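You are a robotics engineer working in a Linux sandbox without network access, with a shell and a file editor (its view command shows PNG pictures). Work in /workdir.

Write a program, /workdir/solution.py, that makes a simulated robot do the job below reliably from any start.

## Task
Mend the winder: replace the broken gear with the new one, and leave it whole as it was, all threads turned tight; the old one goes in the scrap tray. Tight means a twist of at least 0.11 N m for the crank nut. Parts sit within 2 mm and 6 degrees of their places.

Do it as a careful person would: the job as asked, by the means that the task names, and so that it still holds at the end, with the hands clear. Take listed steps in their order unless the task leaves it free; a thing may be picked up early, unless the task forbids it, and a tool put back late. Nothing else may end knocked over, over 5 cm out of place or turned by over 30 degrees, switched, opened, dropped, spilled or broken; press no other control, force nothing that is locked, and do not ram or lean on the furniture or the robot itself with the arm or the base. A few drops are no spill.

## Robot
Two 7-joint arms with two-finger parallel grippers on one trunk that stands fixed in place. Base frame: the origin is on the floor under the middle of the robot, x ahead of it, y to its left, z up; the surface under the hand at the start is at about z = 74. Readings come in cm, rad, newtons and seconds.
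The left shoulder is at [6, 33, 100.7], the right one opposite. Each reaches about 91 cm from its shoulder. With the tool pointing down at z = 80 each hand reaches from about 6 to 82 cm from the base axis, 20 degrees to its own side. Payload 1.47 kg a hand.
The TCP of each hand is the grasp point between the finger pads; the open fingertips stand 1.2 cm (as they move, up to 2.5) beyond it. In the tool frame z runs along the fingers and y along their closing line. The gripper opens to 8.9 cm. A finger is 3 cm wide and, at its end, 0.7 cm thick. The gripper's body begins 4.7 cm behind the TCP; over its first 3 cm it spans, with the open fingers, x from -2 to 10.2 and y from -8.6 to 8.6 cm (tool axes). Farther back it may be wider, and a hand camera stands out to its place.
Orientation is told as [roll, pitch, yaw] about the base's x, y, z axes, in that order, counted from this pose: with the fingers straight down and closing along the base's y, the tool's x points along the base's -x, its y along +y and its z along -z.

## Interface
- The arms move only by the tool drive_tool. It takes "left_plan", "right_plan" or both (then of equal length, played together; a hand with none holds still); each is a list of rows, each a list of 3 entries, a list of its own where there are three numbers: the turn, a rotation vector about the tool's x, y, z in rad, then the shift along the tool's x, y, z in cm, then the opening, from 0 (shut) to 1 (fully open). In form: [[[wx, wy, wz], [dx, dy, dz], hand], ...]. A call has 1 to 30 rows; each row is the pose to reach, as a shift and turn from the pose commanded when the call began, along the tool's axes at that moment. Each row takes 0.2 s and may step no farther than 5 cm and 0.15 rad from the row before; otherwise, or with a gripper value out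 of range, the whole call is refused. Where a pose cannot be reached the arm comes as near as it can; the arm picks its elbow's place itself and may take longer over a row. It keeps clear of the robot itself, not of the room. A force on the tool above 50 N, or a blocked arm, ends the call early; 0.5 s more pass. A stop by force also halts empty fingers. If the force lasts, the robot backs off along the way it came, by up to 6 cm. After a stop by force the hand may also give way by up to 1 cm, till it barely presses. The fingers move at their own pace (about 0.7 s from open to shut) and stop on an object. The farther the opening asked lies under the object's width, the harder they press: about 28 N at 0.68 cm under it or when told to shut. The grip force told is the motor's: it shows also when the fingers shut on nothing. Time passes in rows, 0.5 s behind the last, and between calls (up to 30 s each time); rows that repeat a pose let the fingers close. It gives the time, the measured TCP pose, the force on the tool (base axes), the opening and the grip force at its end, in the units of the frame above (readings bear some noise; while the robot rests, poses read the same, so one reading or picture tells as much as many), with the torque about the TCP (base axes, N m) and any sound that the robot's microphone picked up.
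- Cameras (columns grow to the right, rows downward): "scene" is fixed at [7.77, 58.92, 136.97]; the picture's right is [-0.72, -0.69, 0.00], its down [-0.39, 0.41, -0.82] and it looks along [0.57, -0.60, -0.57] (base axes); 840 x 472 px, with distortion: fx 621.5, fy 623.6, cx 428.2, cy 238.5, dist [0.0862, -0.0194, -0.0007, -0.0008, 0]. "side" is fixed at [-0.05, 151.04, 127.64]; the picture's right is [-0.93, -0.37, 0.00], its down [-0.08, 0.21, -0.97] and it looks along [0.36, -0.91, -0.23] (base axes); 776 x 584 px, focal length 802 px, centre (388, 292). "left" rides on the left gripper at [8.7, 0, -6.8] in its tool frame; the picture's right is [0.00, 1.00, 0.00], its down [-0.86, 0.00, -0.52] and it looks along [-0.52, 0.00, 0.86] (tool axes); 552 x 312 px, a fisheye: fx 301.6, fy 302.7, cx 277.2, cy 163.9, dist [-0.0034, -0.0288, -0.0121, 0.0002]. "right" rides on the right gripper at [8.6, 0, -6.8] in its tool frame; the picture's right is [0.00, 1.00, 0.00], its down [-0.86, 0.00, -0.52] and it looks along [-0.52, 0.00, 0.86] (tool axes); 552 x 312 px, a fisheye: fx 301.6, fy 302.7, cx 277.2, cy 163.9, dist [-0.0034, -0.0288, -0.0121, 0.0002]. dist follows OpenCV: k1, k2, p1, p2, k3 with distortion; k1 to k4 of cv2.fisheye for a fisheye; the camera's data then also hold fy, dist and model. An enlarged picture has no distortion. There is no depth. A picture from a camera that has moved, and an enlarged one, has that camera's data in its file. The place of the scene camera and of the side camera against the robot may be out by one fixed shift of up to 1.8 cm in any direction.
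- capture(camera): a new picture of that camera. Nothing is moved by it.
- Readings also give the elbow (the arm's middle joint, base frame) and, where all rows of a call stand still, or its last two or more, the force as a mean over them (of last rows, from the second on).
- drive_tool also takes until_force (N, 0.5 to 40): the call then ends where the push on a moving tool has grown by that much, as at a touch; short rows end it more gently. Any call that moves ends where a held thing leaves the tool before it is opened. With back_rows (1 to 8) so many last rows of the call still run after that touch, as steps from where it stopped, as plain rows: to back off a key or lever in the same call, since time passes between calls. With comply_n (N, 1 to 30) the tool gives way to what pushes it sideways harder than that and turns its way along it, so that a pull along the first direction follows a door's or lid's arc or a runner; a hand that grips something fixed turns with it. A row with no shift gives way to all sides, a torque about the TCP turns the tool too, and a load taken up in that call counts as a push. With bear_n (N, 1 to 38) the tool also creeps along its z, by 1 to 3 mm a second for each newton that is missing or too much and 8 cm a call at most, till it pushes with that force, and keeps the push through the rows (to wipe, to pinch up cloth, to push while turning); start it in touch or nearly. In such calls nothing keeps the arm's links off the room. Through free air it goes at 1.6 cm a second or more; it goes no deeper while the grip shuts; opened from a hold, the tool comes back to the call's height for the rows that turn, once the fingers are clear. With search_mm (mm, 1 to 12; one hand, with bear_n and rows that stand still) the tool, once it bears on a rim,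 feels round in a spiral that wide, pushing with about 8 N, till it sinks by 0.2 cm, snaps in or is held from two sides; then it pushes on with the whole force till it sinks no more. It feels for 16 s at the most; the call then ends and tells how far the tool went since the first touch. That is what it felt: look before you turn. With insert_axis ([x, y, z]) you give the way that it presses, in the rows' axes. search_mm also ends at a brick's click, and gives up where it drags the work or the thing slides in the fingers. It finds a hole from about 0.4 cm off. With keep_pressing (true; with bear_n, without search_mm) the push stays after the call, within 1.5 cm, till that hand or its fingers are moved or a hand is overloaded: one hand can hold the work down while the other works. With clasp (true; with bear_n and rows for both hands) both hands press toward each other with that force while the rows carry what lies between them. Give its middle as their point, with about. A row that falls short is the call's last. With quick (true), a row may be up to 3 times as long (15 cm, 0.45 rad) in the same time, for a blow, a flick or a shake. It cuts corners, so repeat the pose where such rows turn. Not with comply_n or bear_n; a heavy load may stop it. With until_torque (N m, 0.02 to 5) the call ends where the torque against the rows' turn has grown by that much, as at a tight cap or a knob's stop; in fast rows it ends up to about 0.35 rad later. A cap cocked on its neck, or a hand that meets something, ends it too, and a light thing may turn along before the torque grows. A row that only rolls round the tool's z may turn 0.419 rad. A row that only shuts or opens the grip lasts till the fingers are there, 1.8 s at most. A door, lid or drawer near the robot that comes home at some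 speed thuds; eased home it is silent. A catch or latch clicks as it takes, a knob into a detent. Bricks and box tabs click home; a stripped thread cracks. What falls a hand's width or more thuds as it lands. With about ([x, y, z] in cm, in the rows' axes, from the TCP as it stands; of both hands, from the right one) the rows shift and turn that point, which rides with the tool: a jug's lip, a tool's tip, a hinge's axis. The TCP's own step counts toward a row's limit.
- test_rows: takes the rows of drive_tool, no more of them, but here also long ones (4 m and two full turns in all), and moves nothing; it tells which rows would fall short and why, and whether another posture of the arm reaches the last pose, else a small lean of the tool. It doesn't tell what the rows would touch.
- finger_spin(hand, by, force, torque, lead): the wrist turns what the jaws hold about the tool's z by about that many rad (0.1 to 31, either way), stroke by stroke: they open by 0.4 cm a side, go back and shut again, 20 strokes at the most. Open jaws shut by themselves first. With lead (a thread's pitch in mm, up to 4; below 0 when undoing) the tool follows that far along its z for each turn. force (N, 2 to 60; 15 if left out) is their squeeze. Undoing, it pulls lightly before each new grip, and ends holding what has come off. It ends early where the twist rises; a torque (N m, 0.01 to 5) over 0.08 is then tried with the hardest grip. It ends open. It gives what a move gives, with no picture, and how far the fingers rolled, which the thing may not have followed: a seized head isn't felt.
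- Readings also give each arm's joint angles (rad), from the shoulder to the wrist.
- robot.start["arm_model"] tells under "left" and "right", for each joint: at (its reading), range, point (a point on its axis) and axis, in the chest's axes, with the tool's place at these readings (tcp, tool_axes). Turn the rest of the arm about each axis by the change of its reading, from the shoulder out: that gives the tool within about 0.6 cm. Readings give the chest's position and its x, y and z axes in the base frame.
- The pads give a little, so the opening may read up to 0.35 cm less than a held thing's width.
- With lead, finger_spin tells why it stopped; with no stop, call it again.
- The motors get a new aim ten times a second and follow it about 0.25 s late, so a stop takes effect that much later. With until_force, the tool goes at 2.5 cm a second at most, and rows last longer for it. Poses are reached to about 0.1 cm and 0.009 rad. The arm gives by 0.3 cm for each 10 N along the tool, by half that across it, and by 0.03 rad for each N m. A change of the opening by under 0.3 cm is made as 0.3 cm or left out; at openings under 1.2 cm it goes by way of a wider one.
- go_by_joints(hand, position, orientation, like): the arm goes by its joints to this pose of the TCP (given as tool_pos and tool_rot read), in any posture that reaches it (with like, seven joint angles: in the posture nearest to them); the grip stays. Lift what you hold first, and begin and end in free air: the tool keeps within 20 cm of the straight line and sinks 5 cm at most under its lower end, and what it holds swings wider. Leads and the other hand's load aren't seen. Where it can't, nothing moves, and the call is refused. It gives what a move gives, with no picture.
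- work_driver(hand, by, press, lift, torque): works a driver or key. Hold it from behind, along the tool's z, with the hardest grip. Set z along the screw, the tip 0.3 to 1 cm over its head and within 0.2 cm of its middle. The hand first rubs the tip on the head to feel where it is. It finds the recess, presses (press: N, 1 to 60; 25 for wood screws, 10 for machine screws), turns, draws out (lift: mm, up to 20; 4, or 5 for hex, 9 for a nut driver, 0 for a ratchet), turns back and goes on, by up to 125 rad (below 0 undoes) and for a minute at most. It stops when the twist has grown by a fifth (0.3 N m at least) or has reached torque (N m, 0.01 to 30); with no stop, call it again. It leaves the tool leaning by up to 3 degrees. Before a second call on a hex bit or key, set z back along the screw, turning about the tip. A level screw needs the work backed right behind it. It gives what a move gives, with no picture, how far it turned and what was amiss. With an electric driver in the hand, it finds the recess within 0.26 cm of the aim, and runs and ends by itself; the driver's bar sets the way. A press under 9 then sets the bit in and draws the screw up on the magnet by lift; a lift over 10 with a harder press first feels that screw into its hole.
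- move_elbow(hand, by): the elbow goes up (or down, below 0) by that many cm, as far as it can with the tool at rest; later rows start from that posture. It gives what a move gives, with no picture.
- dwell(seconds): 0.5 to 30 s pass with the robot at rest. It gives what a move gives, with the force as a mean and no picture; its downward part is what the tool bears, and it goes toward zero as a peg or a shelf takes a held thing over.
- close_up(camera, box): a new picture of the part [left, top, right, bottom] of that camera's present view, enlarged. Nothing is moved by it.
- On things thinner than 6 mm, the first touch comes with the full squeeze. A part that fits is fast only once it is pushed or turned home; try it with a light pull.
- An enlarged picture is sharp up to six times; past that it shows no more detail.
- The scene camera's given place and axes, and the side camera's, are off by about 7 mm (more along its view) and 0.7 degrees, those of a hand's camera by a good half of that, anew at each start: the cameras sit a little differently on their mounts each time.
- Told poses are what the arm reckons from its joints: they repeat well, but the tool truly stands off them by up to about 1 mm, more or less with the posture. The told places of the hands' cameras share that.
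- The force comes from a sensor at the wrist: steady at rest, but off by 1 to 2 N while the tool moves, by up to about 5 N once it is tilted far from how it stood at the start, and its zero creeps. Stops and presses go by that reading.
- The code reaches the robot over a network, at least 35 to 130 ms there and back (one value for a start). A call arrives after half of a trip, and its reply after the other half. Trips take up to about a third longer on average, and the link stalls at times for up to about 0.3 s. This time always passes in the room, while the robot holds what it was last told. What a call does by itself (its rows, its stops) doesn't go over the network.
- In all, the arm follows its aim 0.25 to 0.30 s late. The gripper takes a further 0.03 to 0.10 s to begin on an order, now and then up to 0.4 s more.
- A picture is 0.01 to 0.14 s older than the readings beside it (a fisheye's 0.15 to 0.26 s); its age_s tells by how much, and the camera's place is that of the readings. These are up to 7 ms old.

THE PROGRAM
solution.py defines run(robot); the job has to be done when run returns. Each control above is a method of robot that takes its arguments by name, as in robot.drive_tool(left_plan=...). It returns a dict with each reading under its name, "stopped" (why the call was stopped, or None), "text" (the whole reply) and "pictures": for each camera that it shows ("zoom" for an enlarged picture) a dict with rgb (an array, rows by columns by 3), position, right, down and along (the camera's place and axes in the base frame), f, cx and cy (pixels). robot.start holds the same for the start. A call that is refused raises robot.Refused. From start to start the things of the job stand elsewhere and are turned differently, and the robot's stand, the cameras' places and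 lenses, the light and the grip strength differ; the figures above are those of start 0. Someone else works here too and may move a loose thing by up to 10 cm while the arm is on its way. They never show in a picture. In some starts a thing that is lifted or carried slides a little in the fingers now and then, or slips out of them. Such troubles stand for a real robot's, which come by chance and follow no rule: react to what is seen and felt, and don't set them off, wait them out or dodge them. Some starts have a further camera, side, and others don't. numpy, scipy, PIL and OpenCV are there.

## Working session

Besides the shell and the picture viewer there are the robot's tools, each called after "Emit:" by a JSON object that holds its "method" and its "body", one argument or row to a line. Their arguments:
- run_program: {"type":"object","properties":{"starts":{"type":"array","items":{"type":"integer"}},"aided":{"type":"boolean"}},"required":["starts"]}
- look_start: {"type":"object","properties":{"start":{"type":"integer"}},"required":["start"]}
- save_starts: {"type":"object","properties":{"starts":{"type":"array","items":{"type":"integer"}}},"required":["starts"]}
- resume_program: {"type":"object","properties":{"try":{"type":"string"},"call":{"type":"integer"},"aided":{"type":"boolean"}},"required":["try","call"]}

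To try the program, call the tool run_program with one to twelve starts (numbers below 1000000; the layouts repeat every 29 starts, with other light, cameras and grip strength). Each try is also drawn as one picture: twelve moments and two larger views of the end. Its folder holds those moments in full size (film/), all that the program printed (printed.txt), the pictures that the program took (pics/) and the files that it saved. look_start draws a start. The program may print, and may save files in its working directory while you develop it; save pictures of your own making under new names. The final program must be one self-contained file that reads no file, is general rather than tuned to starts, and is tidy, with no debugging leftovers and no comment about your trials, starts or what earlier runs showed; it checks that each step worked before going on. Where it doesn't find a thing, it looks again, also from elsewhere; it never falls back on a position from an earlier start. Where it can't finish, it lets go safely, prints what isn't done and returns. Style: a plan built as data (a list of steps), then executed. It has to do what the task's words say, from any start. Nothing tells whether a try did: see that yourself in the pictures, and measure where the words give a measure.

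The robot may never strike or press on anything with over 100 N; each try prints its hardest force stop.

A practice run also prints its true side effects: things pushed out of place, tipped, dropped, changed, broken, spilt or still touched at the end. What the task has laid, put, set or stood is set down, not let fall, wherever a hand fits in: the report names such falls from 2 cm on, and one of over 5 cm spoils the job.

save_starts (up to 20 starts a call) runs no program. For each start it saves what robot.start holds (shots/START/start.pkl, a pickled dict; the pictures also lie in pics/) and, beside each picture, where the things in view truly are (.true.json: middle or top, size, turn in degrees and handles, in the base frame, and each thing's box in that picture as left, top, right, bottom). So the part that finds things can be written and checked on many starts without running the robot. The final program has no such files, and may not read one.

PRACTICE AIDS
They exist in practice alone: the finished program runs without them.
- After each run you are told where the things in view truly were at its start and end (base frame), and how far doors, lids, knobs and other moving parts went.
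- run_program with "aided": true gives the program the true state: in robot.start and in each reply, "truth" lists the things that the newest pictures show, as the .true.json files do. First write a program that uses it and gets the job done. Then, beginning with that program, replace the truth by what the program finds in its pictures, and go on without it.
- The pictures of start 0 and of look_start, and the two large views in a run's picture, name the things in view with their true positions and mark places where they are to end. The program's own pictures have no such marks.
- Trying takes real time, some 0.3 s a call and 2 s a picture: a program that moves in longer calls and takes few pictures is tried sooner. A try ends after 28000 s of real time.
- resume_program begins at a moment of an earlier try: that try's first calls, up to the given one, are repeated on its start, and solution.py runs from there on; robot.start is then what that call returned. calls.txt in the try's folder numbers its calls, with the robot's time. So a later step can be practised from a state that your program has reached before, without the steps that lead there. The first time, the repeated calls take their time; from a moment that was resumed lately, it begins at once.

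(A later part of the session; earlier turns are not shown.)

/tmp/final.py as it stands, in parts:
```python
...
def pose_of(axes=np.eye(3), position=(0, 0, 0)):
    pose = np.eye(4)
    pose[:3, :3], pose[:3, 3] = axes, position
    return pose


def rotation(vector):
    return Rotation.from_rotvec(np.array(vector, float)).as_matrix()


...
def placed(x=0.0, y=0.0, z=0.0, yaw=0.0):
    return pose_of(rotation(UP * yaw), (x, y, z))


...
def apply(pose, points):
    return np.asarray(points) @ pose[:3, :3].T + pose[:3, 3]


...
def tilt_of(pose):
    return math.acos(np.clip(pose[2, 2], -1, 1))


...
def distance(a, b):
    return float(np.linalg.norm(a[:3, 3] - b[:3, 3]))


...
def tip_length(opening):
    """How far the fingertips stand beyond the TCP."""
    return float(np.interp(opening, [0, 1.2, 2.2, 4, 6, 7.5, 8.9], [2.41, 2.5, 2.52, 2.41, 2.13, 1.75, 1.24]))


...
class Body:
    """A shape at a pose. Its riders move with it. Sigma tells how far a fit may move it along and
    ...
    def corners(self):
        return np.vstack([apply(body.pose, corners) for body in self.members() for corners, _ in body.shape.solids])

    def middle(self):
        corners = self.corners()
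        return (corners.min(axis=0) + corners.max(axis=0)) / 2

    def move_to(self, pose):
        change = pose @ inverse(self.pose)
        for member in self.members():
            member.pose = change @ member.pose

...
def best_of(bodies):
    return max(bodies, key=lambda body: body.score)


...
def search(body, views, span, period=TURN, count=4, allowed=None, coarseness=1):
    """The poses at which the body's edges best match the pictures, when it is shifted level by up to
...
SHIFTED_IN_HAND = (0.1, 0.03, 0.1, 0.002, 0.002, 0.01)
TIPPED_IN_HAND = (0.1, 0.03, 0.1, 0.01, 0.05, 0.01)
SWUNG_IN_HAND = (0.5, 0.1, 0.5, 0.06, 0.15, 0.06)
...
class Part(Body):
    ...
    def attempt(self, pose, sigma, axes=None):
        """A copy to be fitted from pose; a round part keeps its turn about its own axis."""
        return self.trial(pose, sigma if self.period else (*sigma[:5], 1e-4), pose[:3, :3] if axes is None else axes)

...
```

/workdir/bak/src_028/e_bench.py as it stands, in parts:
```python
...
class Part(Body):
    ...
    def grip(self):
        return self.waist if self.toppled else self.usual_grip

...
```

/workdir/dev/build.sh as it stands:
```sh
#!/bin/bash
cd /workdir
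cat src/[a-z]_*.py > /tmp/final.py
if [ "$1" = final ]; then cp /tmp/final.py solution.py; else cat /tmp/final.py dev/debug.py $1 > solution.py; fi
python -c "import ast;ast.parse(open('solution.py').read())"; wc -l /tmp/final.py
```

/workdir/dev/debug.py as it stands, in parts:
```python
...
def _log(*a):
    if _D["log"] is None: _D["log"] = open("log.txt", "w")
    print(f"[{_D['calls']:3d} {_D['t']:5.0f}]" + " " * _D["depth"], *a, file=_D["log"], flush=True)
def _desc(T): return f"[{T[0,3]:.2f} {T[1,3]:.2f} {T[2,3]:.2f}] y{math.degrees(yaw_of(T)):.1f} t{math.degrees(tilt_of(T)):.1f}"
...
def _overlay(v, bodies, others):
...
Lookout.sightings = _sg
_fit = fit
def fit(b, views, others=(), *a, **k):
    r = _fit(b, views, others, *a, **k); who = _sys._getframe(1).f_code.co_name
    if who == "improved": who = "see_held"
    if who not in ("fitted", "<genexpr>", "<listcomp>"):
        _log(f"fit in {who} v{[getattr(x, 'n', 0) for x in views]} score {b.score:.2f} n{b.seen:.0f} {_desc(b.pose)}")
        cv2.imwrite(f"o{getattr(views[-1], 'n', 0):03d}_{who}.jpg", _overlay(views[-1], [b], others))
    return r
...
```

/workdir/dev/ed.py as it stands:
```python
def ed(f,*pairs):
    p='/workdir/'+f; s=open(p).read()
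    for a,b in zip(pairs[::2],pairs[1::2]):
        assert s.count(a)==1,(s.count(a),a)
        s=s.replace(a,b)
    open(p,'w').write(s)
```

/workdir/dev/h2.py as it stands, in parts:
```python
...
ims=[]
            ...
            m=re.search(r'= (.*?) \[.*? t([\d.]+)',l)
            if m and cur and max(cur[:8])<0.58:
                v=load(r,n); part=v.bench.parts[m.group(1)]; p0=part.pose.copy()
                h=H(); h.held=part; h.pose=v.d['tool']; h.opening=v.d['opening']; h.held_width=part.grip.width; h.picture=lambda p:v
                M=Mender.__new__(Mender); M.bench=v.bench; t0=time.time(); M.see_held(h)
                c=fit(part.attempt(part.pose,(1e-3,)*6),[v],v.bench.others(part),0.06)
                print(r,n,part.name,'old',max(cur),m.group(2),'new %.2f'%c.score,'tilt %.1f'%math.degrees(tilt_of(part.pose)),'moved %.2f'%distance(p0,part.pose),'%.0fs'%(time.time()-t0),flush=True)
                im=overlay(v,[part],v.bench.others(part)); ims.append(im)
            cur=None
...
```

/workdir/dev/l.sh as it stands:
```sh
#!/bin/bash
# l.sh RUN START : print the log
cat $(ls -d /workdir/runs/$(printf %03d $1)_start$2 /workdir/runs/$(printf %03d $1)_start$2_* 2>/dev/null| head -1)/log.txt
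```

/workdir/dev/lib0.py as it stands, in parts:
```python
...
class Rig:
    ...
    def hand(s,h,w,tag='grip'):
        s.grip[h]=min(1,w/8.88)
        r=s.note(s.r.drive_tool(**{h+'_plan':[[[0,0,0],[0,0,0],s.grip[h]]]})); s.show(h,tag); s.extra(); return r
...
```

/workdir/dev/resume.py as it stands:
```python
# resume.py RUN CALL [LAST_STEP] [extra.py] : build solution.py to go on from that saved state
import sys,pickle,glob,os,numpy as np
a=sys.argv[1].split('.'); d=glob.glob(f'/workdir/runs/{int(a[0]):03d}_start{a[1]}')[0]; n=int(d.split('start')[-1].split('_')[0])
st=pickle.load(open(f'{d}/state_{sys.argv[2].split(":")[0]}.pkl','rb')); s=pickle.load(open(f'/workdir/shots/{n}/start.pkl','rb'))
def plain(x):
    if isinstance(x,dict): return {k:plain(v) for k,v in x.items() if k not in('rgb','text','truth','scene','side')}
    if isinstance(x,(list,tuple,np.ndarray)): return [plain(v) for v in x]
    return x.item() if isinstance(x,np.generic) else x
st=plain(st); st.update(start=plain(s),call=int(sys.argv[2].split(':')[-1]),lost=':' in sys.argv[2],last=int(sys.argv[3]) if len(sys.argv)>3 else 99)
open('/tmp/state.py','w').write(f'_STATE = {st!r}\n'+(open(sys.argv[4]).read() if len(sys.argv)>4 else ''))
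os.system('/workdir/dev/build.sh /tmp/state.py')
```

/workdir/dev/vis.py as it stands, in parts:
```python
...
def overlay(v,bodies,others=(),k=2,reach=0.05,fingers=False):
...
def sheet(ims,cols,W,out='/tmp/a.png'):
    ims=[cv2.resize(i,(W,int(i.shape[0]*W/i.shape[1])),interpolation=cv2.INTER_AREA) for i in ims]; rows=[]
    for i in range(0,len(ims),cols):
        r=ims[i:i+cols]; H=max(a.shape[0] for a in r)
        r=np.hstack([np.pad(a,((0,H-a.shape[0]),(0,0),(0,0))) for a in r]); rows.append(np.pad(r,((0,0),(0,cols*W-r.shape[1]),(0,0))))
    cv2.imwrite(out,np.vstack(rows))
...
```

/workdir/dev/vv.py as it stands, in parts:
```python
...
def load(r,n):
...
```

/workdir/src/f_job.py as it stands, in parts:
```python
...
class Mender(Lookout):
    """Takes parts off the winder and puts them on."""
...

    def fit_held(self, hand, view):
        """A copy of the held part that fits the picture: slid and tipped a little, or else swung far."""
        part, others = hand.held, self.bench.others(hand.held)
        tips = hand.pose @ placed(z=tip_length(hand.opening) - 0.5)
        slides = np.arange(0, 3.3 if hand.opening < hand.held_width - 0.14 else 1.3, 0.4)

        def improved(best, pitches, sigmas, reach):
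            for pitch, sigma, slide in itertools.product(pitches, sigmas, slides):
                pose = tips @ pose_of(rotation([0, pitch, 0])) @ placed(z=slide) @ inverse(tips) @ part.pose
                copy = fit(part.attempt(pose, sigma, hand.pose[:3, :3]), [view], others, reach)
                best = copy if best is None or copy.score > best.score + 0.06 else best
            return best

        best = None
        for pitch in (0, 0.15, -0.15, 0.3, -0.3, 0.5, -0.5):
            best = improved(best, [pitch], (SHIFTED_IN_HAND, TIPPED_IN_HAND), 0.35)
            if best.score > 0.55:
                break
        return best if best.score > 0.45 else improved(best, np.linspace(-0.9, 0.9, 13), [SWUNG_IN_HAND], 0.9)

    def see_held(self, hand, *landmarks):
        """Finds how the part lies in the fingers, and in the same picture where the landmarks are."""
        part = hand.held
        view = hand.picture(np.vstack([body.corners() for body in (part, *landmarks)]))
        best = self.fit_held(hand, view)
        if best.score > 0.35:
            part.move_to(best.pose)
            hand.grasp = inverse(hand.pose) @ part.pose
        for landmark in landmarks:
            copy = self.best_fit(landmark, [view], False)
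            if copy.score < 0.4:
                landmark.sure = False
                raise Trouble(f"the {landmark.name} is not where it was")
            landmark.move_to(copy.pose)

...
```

View /tmp/a.png

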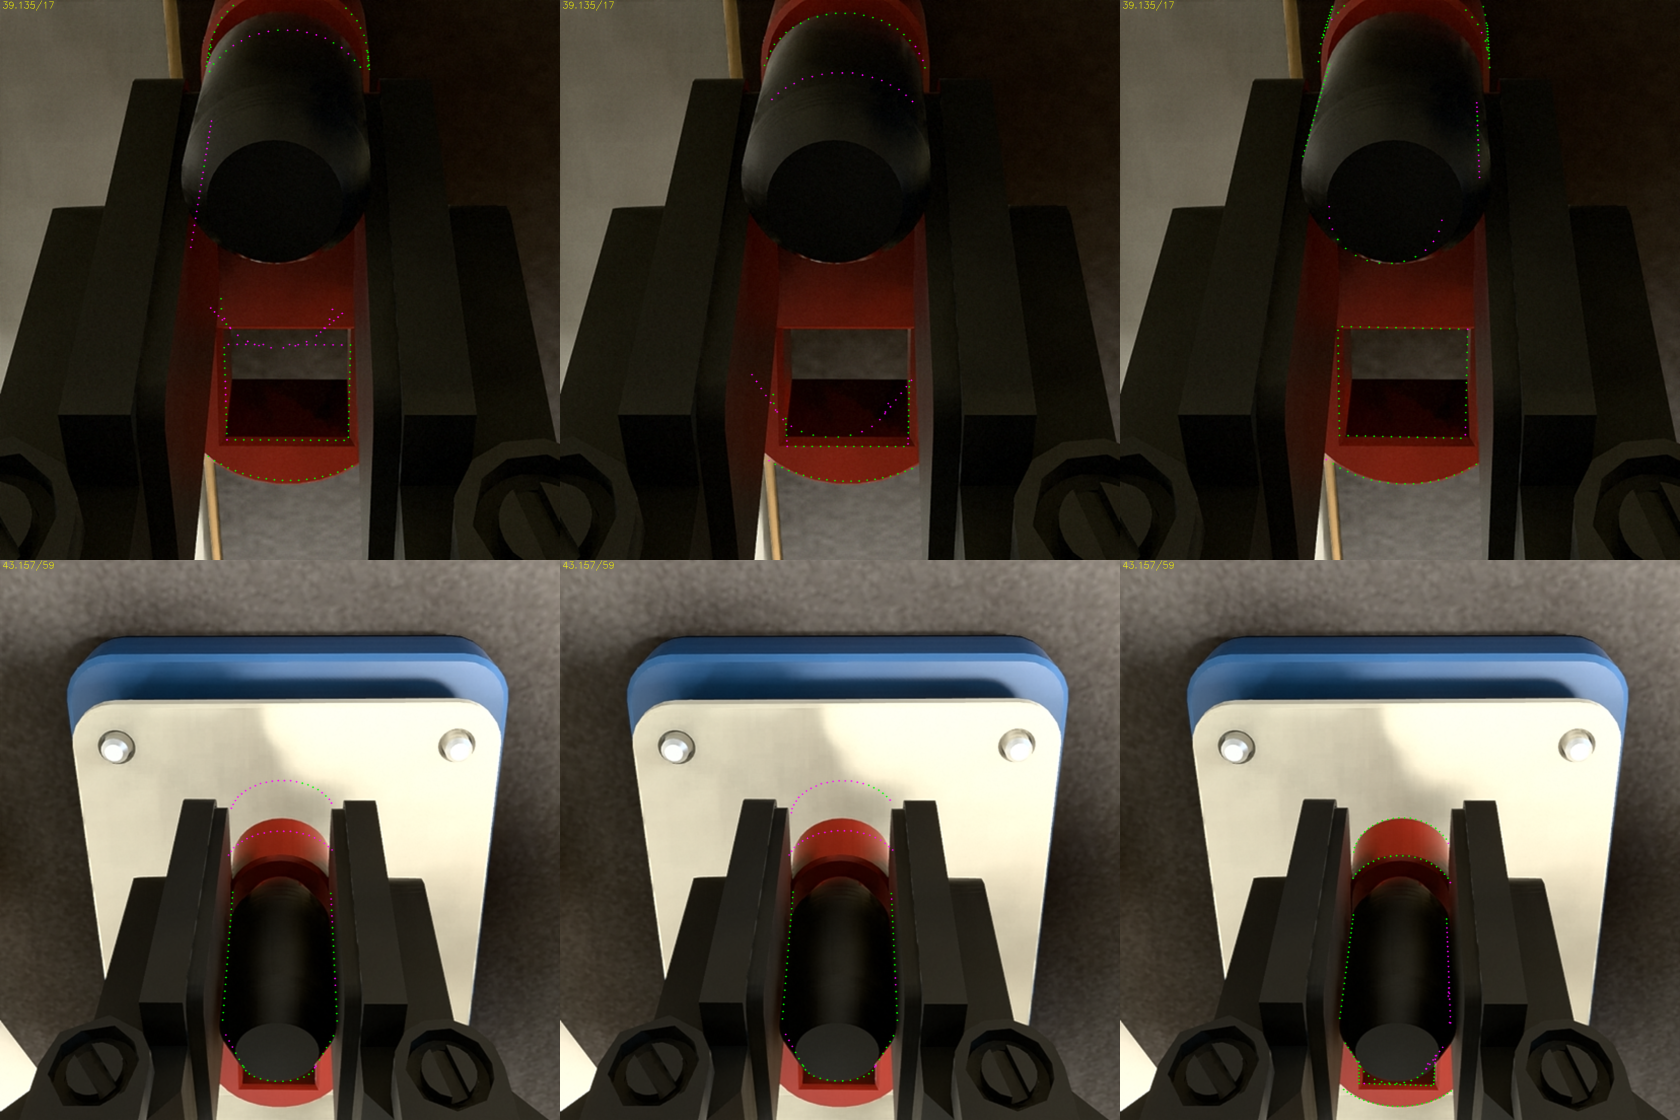

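```bash
cd /workdir; python - <<'E'
s=open('src/f_job.py').read()
a=s.index('    def fit_held(self, hand, view):'); b=s.index('    def see_held(self, hand, *landmarks):')
new='''    def fit_held(self, hand, view):
        """A copy of the held part that fits the picture; it is taken to have moved no more than the picture asks."""
        part, others = hand.held, self.bench.others(hand.held)
        tips = hand.pose @ placed(z=tip_length(hand.opening) - 0.5)
        slides = np.arange(0, 3.3 if hand.opening < hand.held_width - 0.14 else 1.3, 0.4)

        def fitted(sigma, slide, pitch=0.0, reach=0.35):
            pose = tips @ pose_of(rotation([0, pitch, 0])) @ placed(z=slide) @ inverse(tips) @ part.pose
            return fit(part.attempt(pose, sigma, hand.pose[:3, :3]), [view], others, reach)

        copies = [fitted(sigma, slide) for sigma in (SHIFTED_IN_HAND, TIPPED_IN_HAND) for slide in slides]
        best = next(copy for copy in copies if copy.score > best_of(copies).score - 0.06)
        if best.score > 0.62:
            return best
        swung = best_of(fitted(SWUNG_IN_HAND, slide, pitch, 0.9)
                        for slide in slides for pitch in np.linspace(-0.9, 0.9, 13))
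        return swung if swung.score > best.score + 0.1 else best

'''
open('src/f_job.py','w').write(s[:a]+new+s[b:])
d=open('dev/debug.py').read()
d=d.replace('''    if who == "improved": who = "see_held"
''','').replace('''_fit = fit
''','''_fit_held = Mender.fit_held
def _fh(self, hand, view):
    t0 = _time.process_time(); b = _fit_held(self, hand, view)
    _log(f"fit in see_held v[{view.n}] score {b.score:.2f} n{b.seen:.0f} {_desc(b.pose)} sigma {b.sigma[4]} {_time.process_time() - t0:.0f}s")
    cv2.imwrite(f"o{view.n:03d}_see_held.jpg", _overlay(view, [b], self.bench.others(hand.held)))
    return b
Mender.fit_held = _fh
_fit = fit
''')
open('dev/debug.py','w').write(d)
h=open('dev/h2.py').read()
h=h.replace("max(cur[:8])<0.58","max(cur[:8])<0.68").replace("M.see_held(h)","c=M.fit_held(h,v); part.move_to(c.pose)").replace("                c=fit(part.attempt(part.pose,(1e-3,)*6),[v],v.bench.others(part),0.06)\n","")
h=h.replace("                print(r,n","                N+=1\n                if c.sigma[4]>0.1 or distance(p0,part.pose)>0.3: print(c.sigma[4],r,n").replace("im=overlay(v,[part],v.bench.others(part)); ims.append(im)","if c.sigma[4]>0.1: ims.append(overlay(v,[part],v.bench.others(part)))").replace("ims=[]","ims=[]; N=0")+"print(N)\n"
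open('dev/h2.py','w').write(h)
E
awk 'length>120' src/*.py; timeout 570 python dev/h2.py
```

```text
0.15 33.115 17 crank old 0.65 0.1 new 0.78 tilt 3.3 moved 0.24 4s
0.002 33.116 25 broken gear old 0.67 0.2 new 0.65 tilt 0.2 moved 0.73 0s
0.15 33.118 17 crank old 0.67 3.4 new 0.76 tilt 3.2 moved 0.27 4s
0.15 33.122 60 cone old 0.65 0.7 new 0.86 tilt 2.5 moved 0.23 4s
0.15 37.117 101 nut old 0.87 16.7 new 0.87 tilt 16.9 moved 0.19 5s
0.002 38.117 109 nut old 0.55 112.5 new 0.48 tilt 103.9 moved 0.41 6s
0.15 39.124 17 crank old 0.67 2.5 new 0.77 tilt 2.5 moved 0.25 3s
0.15 39.127 17 crank old 0.61 0.2 new 0.71 tilt 3.3 moved 0.22 3s
0.002 39.129 22 crank old 0.66 0.1 new 0.66 tilt 0.1 moved 0.30 0s
0.15 39.134 17 crank old 0.63 0.1 new 0.75 tilt 2.8 moved 0.29 4s
0.15 39.135 17 crank old 0.57 1.7 new 0.83 tilt 14.8 moved 0.52 8s
0.15 39.135 18 crank old 0.6 0.1 new 0.78 tilt 12.7 moved 0.26 8s
0.15 40.136 51 cone old 0.35 9.9 new 0.61 tilt 1.8 moved 0.52 4s
0.15 40.136 52 cone old 0.37 0.4 new 0.61 tilt 9.7 moved 1.03 4s
0.15 40.136 53 cone old 0.32 0.3 new 0.65 tilt 1.2 moved 0.57 4s
0.15 40.136 54 cone old 0.58 0.2 new 0.70 tilt 5.0 moved 0.24 10s
0.15 40.137 22 crank old 0.57 0.2 new 0.80 tilt 6.1 moved 0.55 5s
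0.15 40.141 17 crank old 0.62 0.3 new 0.71 tilt 3.0 moved 0.23 4s
0.15 40.143 18 crank old 0.58 3.4 new 0.69 tilt 3.2 moved 0.30 4s
0.002 40.146 96 cone old 0.65 0.3 new 0.63 tilt 0.3 moved 0.53 0s
0.15 41.135 17 crank old 0.64 0.1 new 0.82 tilt 3.0 moved 0.36 4s
0.15 43.148 43 nut old 0.65 0.2 new 0.71 tilt 2.0 moved 0.74 3s
0.15 43.151 20 crank old 0.57 2.6 new 0.68 tilt 0.9 moved 0.43 4s
0.15 43.152 22 crank old 0.6 0.1 new 0.67 tilt 3.5 moved 0.23 4s
0.002 43.155 110 nut old 0.65 88.2 new 0.65 tilt 88.2 moved 0.41 1s
0.15 43.156 52 crank old 0.57 0.1 new 0.70 tilt 0.7 moved 0.19 3s
0.15 43.157 56 crank old 0.57 0.2 new 0.67 tilt 1.3 moved 0.35 3s
0.15 43.157 57 crank old 0.61 0.2 new 0.70 tilt 3.4 moved 0.42 4s
0.15 43.157 58 crank old 0.79 10.8 new 0.81 tilt 12.3 moved 0.66 4s
0.15 43.157 59 crank old 0.59 28.5 new 0.77 tilt 3.7 moved 1.02 3s
0.15 43.157 60 crank old 0.63 0.4 new 0.75 tilt 2.2 moved 0.96 3s
0.15 43.158 53 crank old 0.66 2.8 new 0.74 tilt 7.9 moved 1.06 3s
0.15 48.162 23 crank old 0.76 5.0 new 0.83 tilt 3.5 moved 0.27 4s
0.002 48.164 77 cone old 0.65 0.2 new 0.63 tilt 0.2 moved 0.39 0s
```

```bash
cd /workdir; pgrep -af "h2.py"; sed -n '/def fit_held/,/def carry/p' src/f_job.py; cat > dev/h4.py <<'E'
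import sys,re; sys.argv[0]='x'
exec(open('/workdir/dev/vv.py').read())
class H: pass
ims=[]
for r,n,name in (('33.115',17,'crank'),('39.135',18,'crank'),('40.137',22,'crank'),('43.148',43,'nut'),('43.157',60,'crank'),('43.158',53,'crank'),('43.156',52,'crank'),('38.117',109,'nut')):
    v=load(r,n); part=v.bench.parts[name]
    h=H(); h.held=part; h.pose=v.d['tool']; h.opening=v.d['opening']; h.held_width=part.grip.width
    M=Mender.__new__(Mender); M.bench=v.bench; c=M.fit_held(h,v)
    t=v.truth.get({'crank':'winder crank','nut':'crank nut'}[name],{})
    print(r,n,name,'score %.2f tilt %.1f'%(c.score,math.degrees(tilt_of(c.pose))),'sigma',c.sigma[4],'| true tilt',t.get('tilt'),'err',(c.middle()-t['centre']) if t else '', 'prior err',(part.middle()-t['centre']) if t else '')
    ims.append(overlay(v,[c],v.bench.others(part)))
sheet(ims,4,450)
E
python dev/h4.py
```

```text
    def fit_held(self, hand, view):
        """A copy of the held part that fits the picture; it is taken to have moved no more than the picture asks."""
        part, others = hand.held, self.bench.others(hand.held)
        tips = hand.pose @ placed(z=tip_length(hand.opening) - 0.5)
        slides = np.arange(0, 3.3 if hand.opening < hand.held_width - 0.14 else 1.3, 0.4)

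        def fitted(sigma, slide, pitch=0.0, reach=0.35):
            pose = tips @ pose_of(rotation([0, pitch, 0])) @ placed(z=slide) @ inverse(tips) @ part.pose
            return fit(part.attempt(pose, sigma, hand.pose[:3, :3]), [view], others, reach)

        copies = [fitted(sigma, slide) for sigma in (SHIFTED_IN_HAND, TIPPED_IN_HAND) for slide in slides]
        best = next(copy for copy in copies if copy.score > best_of(copies).score - 0.06)
        if best.score > 0.62:
            return best
        swung = best_of(fitted(SWUNG_IN_HAND, slide, pitch, 0.9)
                        for slide in slides for pitch in np.linspace(-0.9, 0.9, 13))
        return swung if swung.score > best.score + 0.1 else best

    def see_held(self, hand, *landmarks):
        """Finds how the part lies in the fingers, and in the same picture where the landmarks are."""
        part = hand.held
        view = hand.picture(np.vstack([body.corners() for body in (part, *landmarks)]))
        best = self.fit_held(hand, view)
        if best.score > 0.35:
            part.move_to(best.pose)
            hand.grasp = inverse(hand.pose) @ part.pose
        for landmark in landmarks:
            copy = self.best_fit(landmark, [view], False)
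            if copy.score < 0.4:
                landmark.sure = False
                raise Trouble(f"the {landmark.name} is not where it was")
            landmark.move_to(copy.pose)

    def carry(self, hand, place, gap=None):
33.115 17 crank score 0.78 tilt 3.3 sigma 0.15 | true tilt None err  prior err 
39.135 18 crank score 0.78 tilt 12.7 sigma 0.15 | true tilt None err  prior err 
40.137 22 crank score 0.80 tilt 6.1 sigma 0.15 | true tilt None err  prior err 
43.148 43 nut score 0.71 tilt 2.0 sigma 0.15 | true tilt 1 err [-0.27 -0.44 -0.48] prior err [ 0.01 -0.02  0.08]
43.157 60 crank score 0.75 tilt 2.2 sigma 0.15 | true tilt 1 err [-0.06 -0.29  0.26] prior err [-0.21 -0.53  1.13]
43.158 53 crank score 0.74 tilt 7.9 sigma 0.15 | true tilt 0 err [ 0.33  0.23 -0.83] prior err [ 0.21 -0.05  0.03]
43.156 52 crank score 0.70 tilt 0.7 sigma 0.15 | true tilt 0 err [-0.12 -0.42  0.27] prior err [-0.09 -0.4   0.12]
38.117 109 nut score 0.48 tilt 103.9 sigma 0.002 | true tilt None err  prior err 
```

View /tmp/a.png

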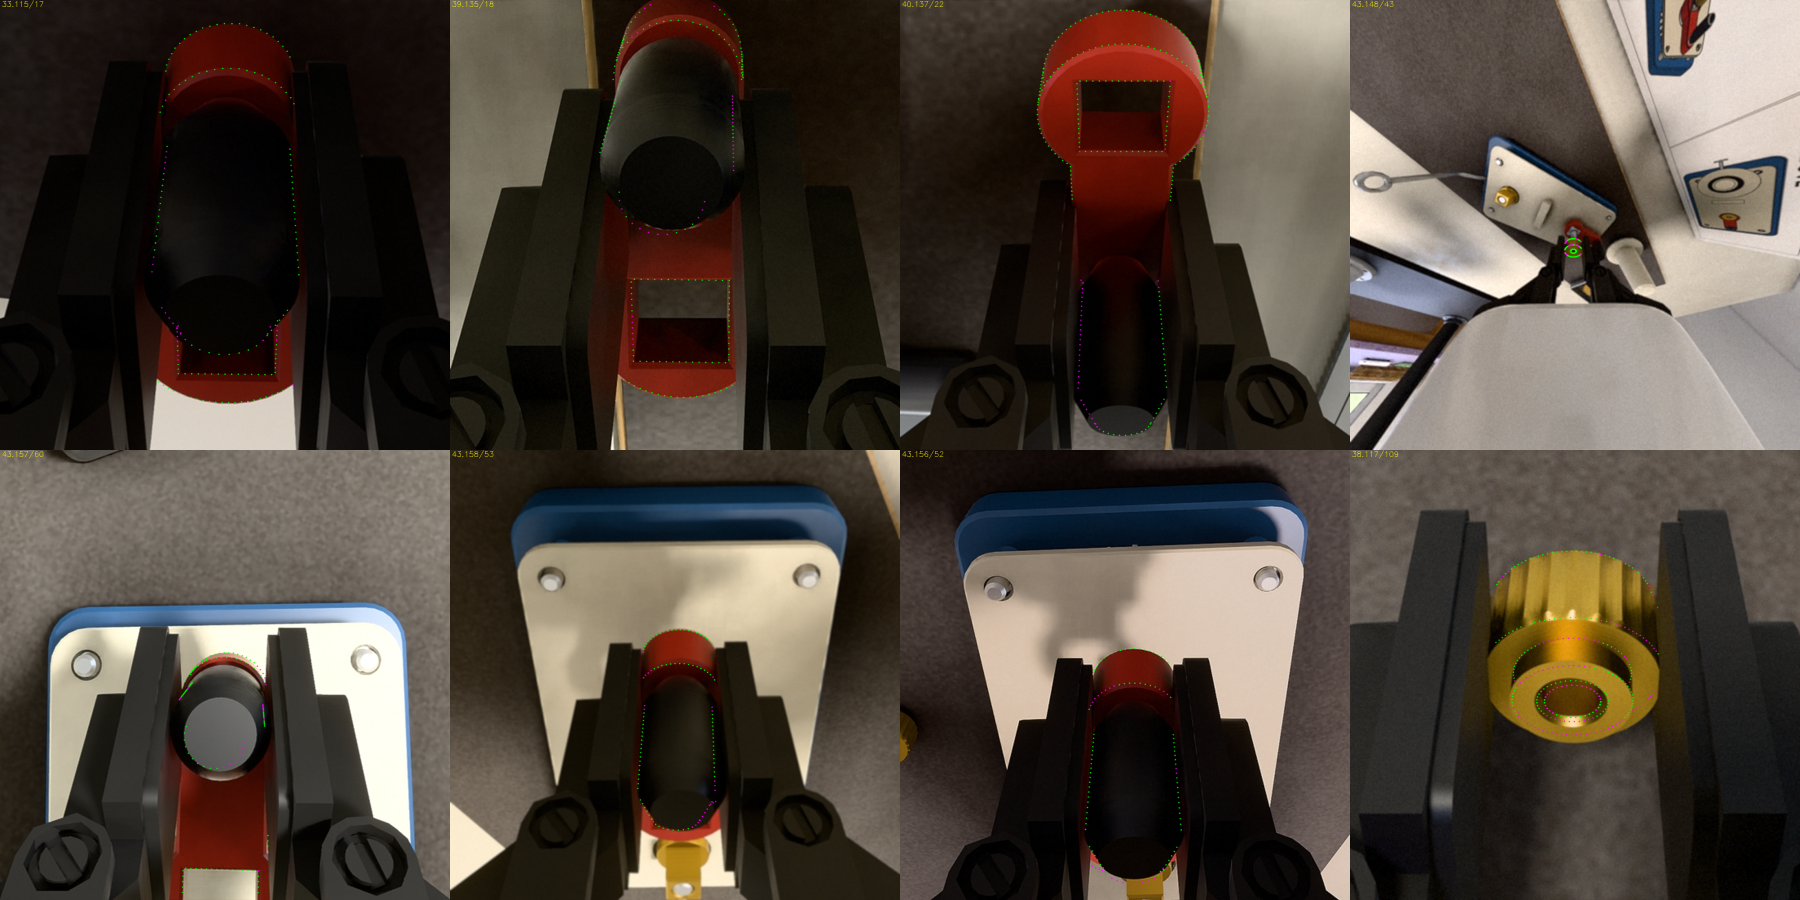

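```bash
cd /workdir; cat > /tmp/e.py <<'E'
exec(open('/workdir/dev/ed.py').read())
ed('src/f_job.py', '''        best = next(copy for copy in copies if copy.score > best_of(copies).score - 0.06)
        if best.score > 0.62:
            return best
        swung = best_of(fitted(SWUNG_IN_HAND, slide, pitch, 0.9)
                        for slide in slides for pitch in np.linspace(-0.9, 0.9, 13))
        return swung if swung.score > best.score + 0.1 else best
''', '''        score = best_of(copies).score
        if score < 0.62:
            swung = best_of(fitted(SWUNG_IN_HAND, slide, pitch, 0.9)
                            for slide in slides for pitch in np.linspace(-0.9, 0.9, 13))
            if swung.score > score + 0.16:
                return swung
        return next(copy for copy in copies if copy.score > score - 0.06)
''')
E
python /tmp/e.py; cat > dev/h5.py <<'E'
import sys,re; sys.argv[0]='x'
exec(open('/workdir/dev/vv.py').read())
class H: pass
NAMES={"nut": "crank nut", "cone": "winding cone", "crank": "winder crank", "guard": "gear guard"}
for f in sorted(glob.glob(f'/workdir/runs/{sys.argv[1]}_start*/log.txt')):
    d=f.split('/')[3]; r=f"{int(d[:3])}.{d.split('start')[1]}"; cur=None
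    for l in open(f):
        if re.search(r'see_held (left|right)',l): cur=[]
        elif cur is not None and 'fit in see_held' in l: cur.append(float(re.search(r'score ([-\d.]+)',l).group(1))); n=int(re.search(r'v\[(\d+)\]',l).group(1))
        elif cur is not None and re.search(r'\] += ',l):
            m=re.search(r'= (.*?) \[([-\d. ]+)\].*? t([\d.]+)',l)
            if m and cur:
                v=load(r,n); part=v.bench.parts[m.group(1)]
                h=H(); h.held=part; h.pose=v.d['tool']; h.opening=v.d['opening']; h.held_width=v.d['opening']
                M=Mender.__new__(Mender); M.bench=v.bench; c=M.fit_held(h,v)
                old=np.array(m.group(2).split(),float); t=v.truth.get(NAMES.get(part.name,part.name))
                diff=np.linalg.norm(c.pose[:3,3]-old)
                if t and diff>0.12:
                    k=Body(part.shape).corners(); mid=(k.min(0)+k.max(0))/2 if 'gear' not in part.name else (0,0,1.64)
                    e=apply(c.pose,mid)-t['centre']
                    print(r,n,part.name,'sig',c.sigma[4],'score %.2f'%c.score,'old %.2f'%max(cur),'tilt new %.1f'%math.degrees(tilt_of(c.pose)),'old',m.group(3),'true',t['tilt'],'err new',e,'old',l.split('err')[1].split(']')[0]+']',flush=True)
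                else: print('same',flush=True)
            cur=None
print('END')
E
(OMP_NUM_THREADS=1 timeout 550 python dev/h5.py 043 > /tmp/h043.txt 2>&1 &); OMP_NUM_THREADS=1 timeout 550 python dev/h5.py 048 > /tmp/h048.txt 2>&1; sleep 15; grep -c same /tmp/h04?.txt; grep -hv same /tmp/h04?.txt
```

```text
/tmp/h043.txt:105
/tmp/h048.txt:150
43.157 58 crank sig 0.15 score 0.81 old 0.79 tilt new 12.3 old 10.8 true 8 err new [-0.43 -0.68  0.62] old  [-0.39 -0.61  0.52]
48.161 36 cone sig 0.05 score 0.61 old 0.62 tilt new 16.3 old 14.2 true 15 err new [ 0.09 -0.03 -0.06] old  [ 0.17  0.1  -0.01]
48.162 23 crank sig 0.15 score 0.83 old 0.76 tilt new 3.5 old 5.0 true 4 err new [0.16 0.   0.09] old  [ 0.12  0.04 -0.05]
END
```

```bash
cd /workdir; awk 'length>120' src/*.py; python dev/resume.py 53.181 37 0
```

```text
1855 /tmp/final.py
```

Emit:
{"method": "resume_program", "body": {
  "try": "053_start181",
  "call": 37
}}

```text
start 181: the program ran to its end; ended at 183 s after 22 calls; force stops 0; side effects: none; picture: runs/055_start181/film.png
truly, at the start (base frame, cm): winder base middle [62.1, 5.8, 80.1], turned -100.0 degrees; new gear middle [69.8, -21.7, 76.4], turned 96.0 degrees; gear guard middle [61.9, 4.7, 78.8], turned -100.0 degrees; winder crank middle [61.0, -0.9, 80.7], turned -100.0 degrees; winding cone middle [62.8, 10.4, 83.3], turned -100.0 degrees; crank nut middle [61.3, 0.9, 80.9], turned -100.0 degrees; broken gear middle [61.3, 0.9, 78.3], turned -100.0 degrees; scrap tray top [50.7, -18.0, 75.2], turned -64.0 degrees; scrap tray middle [50.7, -18.0, 75.8], turned -154.0 degrees; winder parts board middle [59.1, 0.3, 74.4], turned -93.0 degrees; lavender soap middle [57.0, 55.0, 75.0], turned -95.0 degrees
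truly, at the end (base frame, cm): winder base middle [62.1, 5.8, 80.1], turned -100.0 degrees; new gear middle [69.8, -21.7, 76.4], turned 96.0 degrees; gear guard middle [61.9, 4.7, 78.8], turned -100.0 degrees; winder crank middle [61.0, -0.9, 80.7], turned -100.0 degrees; winding cone middle [64.1, 23.4, 79.5], turned -100.0 degrees; crank nut middle [61.3, 0.9, 80.9], turned -100.0 degrees; broken gear middle [61.3, 0.9, 78.3], turned -100.0 degrees; scrap tray top [50.7, -18.0, 75.2], turned -64.0 degrees; lavender soap middle [57.0, 55.0, 75.0], turned -95.0 degrees; cedar ring middle [58.0, 63.0, 74.8], turned 90.0 degrees; folded jumper middle [40.4, 70.5, 78.3], turned -89.0 degrees; folded jumper middle [41.0, 71.3, 75.8], turned -91.0 degrees; scrap tray middle [50.7, -18.0, 75.8], turned -154.0 degrees; woollens tray middle [38.5, 73.5, 75.1], turned -90.0 degrees
calls 59 pictures 104 t 183 real 151
```

```bash
cd /workdir; dev/l.sh 55 181 | cut -c1-210
```

```text
[ 37   133] carry_out  cone
[ 37   133]  review cone
[ 37   133]  = cone [62.90 10.40 78.61] y-99.8 t0.1 seat [0. 0. 0.]
[ 37   133]  choose_grasp cone 
[ 37   133]  approach left cone 
[ 38   134]   . l drive 1  -> [43.98, 45.04, 97.63] [-0.002, 0.002, 1.044] F [0.3, 0.1, -0.5] T [-0.01, 0.05, -0.01] o 6.01 J [0.0, -0.3, -0.3, 2.3, -0.1, 1.1, -2.3]  
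[ 38   134]   withdraw right
[ 39   137]    . r drive 13  -> [43.98, -44.95, 97.82] [0.005, -0.002, 3.14] F [0.3, 0.3, 0.7] T [-0.05, 0.04, 0.01] o 8.89 J [0.2, -0.3, -0.5, 2.3, -0.1, 1.1, -0.2]  
[ 40   141]   . l drive 14  -> [62.95, 10.41, 90.91] [0.007, -0.002, 0.876] F [0.1, 0.1, 0.1] T [-0.02, 0.01, 0.0] o 6.01 J [0.4, 0.5, -0.0, 1.5, 0.0, 1.1, -1.9]  
[ 41   141]   fit winder v[101] (False,) score 0.72 n1029 flat [61.23 1.04 74.81] y-99.7 t0.0 0.9s
[ 42   143]   . l drive 1  -> [62.93, 10.49, 89.99] [-0.002, 0.003, 0.876] F [0.1, -0.2, 0.0] T [0.03, 0.02, 0.0] o 6.01 J [0.4, 0.5, -0.0, 1.5, 0.0, 1.1, -1.9]  
[ 43   146]   . l drive 11 {'until_force': 5} -> [62.88, 10.5, 86.39] [0.0, 0.003, 0.876] F [0.3, -0.3, 0.1] T [0.04, 0.04, 0.01] o 6.01 J [0.4, 0.6, 0.0, 1.5, 0.0, 1.0, -1.9]  
[ 44   147]  . l drive 1  -> [62.89, 10.51, 86.4] [0.0, 0.003, 0.876] F [0.3, -0.2, 0.0] T [0.02, 0.04, 0.0] o 3.59 J [0.4, 0.6, 0.0, 1.5, 0.0, 1.0, -1.9]  
[ 44   147]  lift left cone
[ 45   150]   . l drive 6 {'until_force': 9} -> [62.89, 10.46, 88.64] [-0.002, 0.003, 0.876] F [0.2, 0.1, -0.7] T [-0.02, 0.02, 0.0] o 3.24 J [0.4, 0.6, 0.0, 1.5, 0.0, 1.1, -1.9]  
[ 45   150]  park left
[ 45   150]   lay left 
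[ 45   150]    carry left 
[ 46   153]     . l drive 11  -> [64.0, 22.24, 90.39] [0.005, -0.002, 0.879] F [0.4, 0.0, -1.0] T [0.01, 0.06, 0.0] o 3.2 J [0.2, 0.5, -0.1, 1.6, 0.0, 1.1, -2.1]  
[ 47   157]     . l drive 5 {'until_force': 5} -> [64.21, 23.78, 84.5] [0.005, -0.002, 0.879] F [0.3, 0.0, -0.5] T [-0.02, 0.04, 0.0] o 3.2 J [0.2, 0.5, -0.1, 1.7, 0.0, 0.9, -2.1] row 5: F changed by as much as
[ 48   158]     . l drive 1  -> [64.17, 23.81, 85.47] [0.005, -0.002, 0.879] F [0.0, 0.1, -0.8] T [-0.01, 0.0, 0.0] o 3.2 J [0.2, 0.5, -0.1, 1.7, 0.0, 1.0, -2.1]  
[ 48   158]     see_held left
[ 49   158]      fit in see_held v[102] score 0.65 n174 [61.20 19.98 76.97] y-100.2 t36.3 sigma 0.15 8s
[ 49   158]     = cone [61.20 19.98 76.97] y-100.2 t36.3 seat [ 9.64 -1.63  0.63]
[ 50   169]     . l drive 9 {'until_force': 5} -> [63.58, 22.8, 86.04] [0.036, -0.633, 0.878] F [0.5, 0.1, -0.7] T [0.0, 0.06, 0.02] o 3.2 J [0.6, 0.4, -0.3, 1.9, -0.7, 0.8, -1.4]  
[ 50   169]    see_held left
[ 51   169]     fit in see_held v[103] score 0.60 n276 [64.26 23.79 76.29] y-99.6 t0.1 sigma 0.002 1s
[ 51   169]    = cone [64.26 23.79 76.29] y-99.6 t0.1 seat [13.38 -2.32  0.  ]
[ 52   171]    . l drive 1  -> [63.52, 22.66, 86.03] [0.036, -0.633, 0.878] F [0.5, 0.0, -0.7] T [0.0, 0.06, 0.03] o 3.2 J [0.6, 0.4, -0.3, 1.9, -0.7, 0.8, -1.4]  
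[ 53   172]    . l drive 2 {'until_force': 4} -> [63.52, 22.66, 85.28] [0.038, -0.633, 0.878] F [0.5, 0.3, -0.4] T [-0.05, 0.06, 0.02] o 3.2 J [0.6, 0.5, -0.3, 1.9, -0.7, 0.7, -1.4]  
[ 54   174]    . l drive 11 {'until_force': 2.5} -> [63.48, 22.64, 84.61] [0.037, -0.633, 0.878] F [0.3, 0.1, -0.1] T [0.01, 0.0, -0.01] o 3.2 J [0.6, 0.5, -0.3, 1.9, -0.7, 0.7, -1.3] row 10: F changed by as mu
[ 54   174]    release left cone
[ 55   175]     . l drive 1  -> [63.48, 22.64, 84.6] [0.037, -0.633, 0.878] F [0.2, 0.2, -0.3] T [0.0, 0.01, -0.01] o 6.01 J [0.6, 0.5, -0.3, 1.9, -0.7, 0.7, -1.3]  
[ 56   177]     . l drive 5  -> [63.08, 22.17, 88.84] [0.037, -0.633, 0.878] F [0.5, 0.3, -0.8] T [0.02, 0.02, 0.01] o 6.01 J [0.7, 0.4, -0.3, 1.9, -0.7, 0.8, -1.4]  
[ 56   177]    = cone [64.16 23.64 74.86] y-99.6 t0.2 seat [13.22 -3.75  0.  ]
[ 56   177]  review cone
[ 56   177]   locate cone
[ 56   177]    inspect cone
[ 57   180]     . l drive 9  -> [63.02, 22.21, 90.23] [0.0, -0.005, 0.888] F [0.5, 0.2, -0.4] T [-0.02, 0.08, -0.01] o 6.01 J [0.3, 0.4, -0.1, 1.7, 0.0, 1.0, -2.1]  
[ 58   180]     fit cone v[104] (False,) score 0.75 n330 flat [64.08 23.50 74.82] y-99.6 t0.0 0.2s
[ 58   180]   = cone [64.08 23.50 74.82] y-99.6 t0.0 seat [13.08 -3.79  0.  ]
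[ 58   180]  = cone [64.08 23.50 74.82] y-99.6 t0.0 seat [13.08 -3.79  0.  ]
[ 58   180] withdraw left
[ 59   183]  . l drive 11  -> [44.01, 45.0, 97.73] [0.002, 0.0, 1.043] F [0.7, -0.1, -0.5] T [0.02, 0.11, 0.0] o 6.01 J [0.0, -0.3, -0.3, 2.3, -0.1, 1.1, -2.3]  
[ 59   183] withdraw right
```

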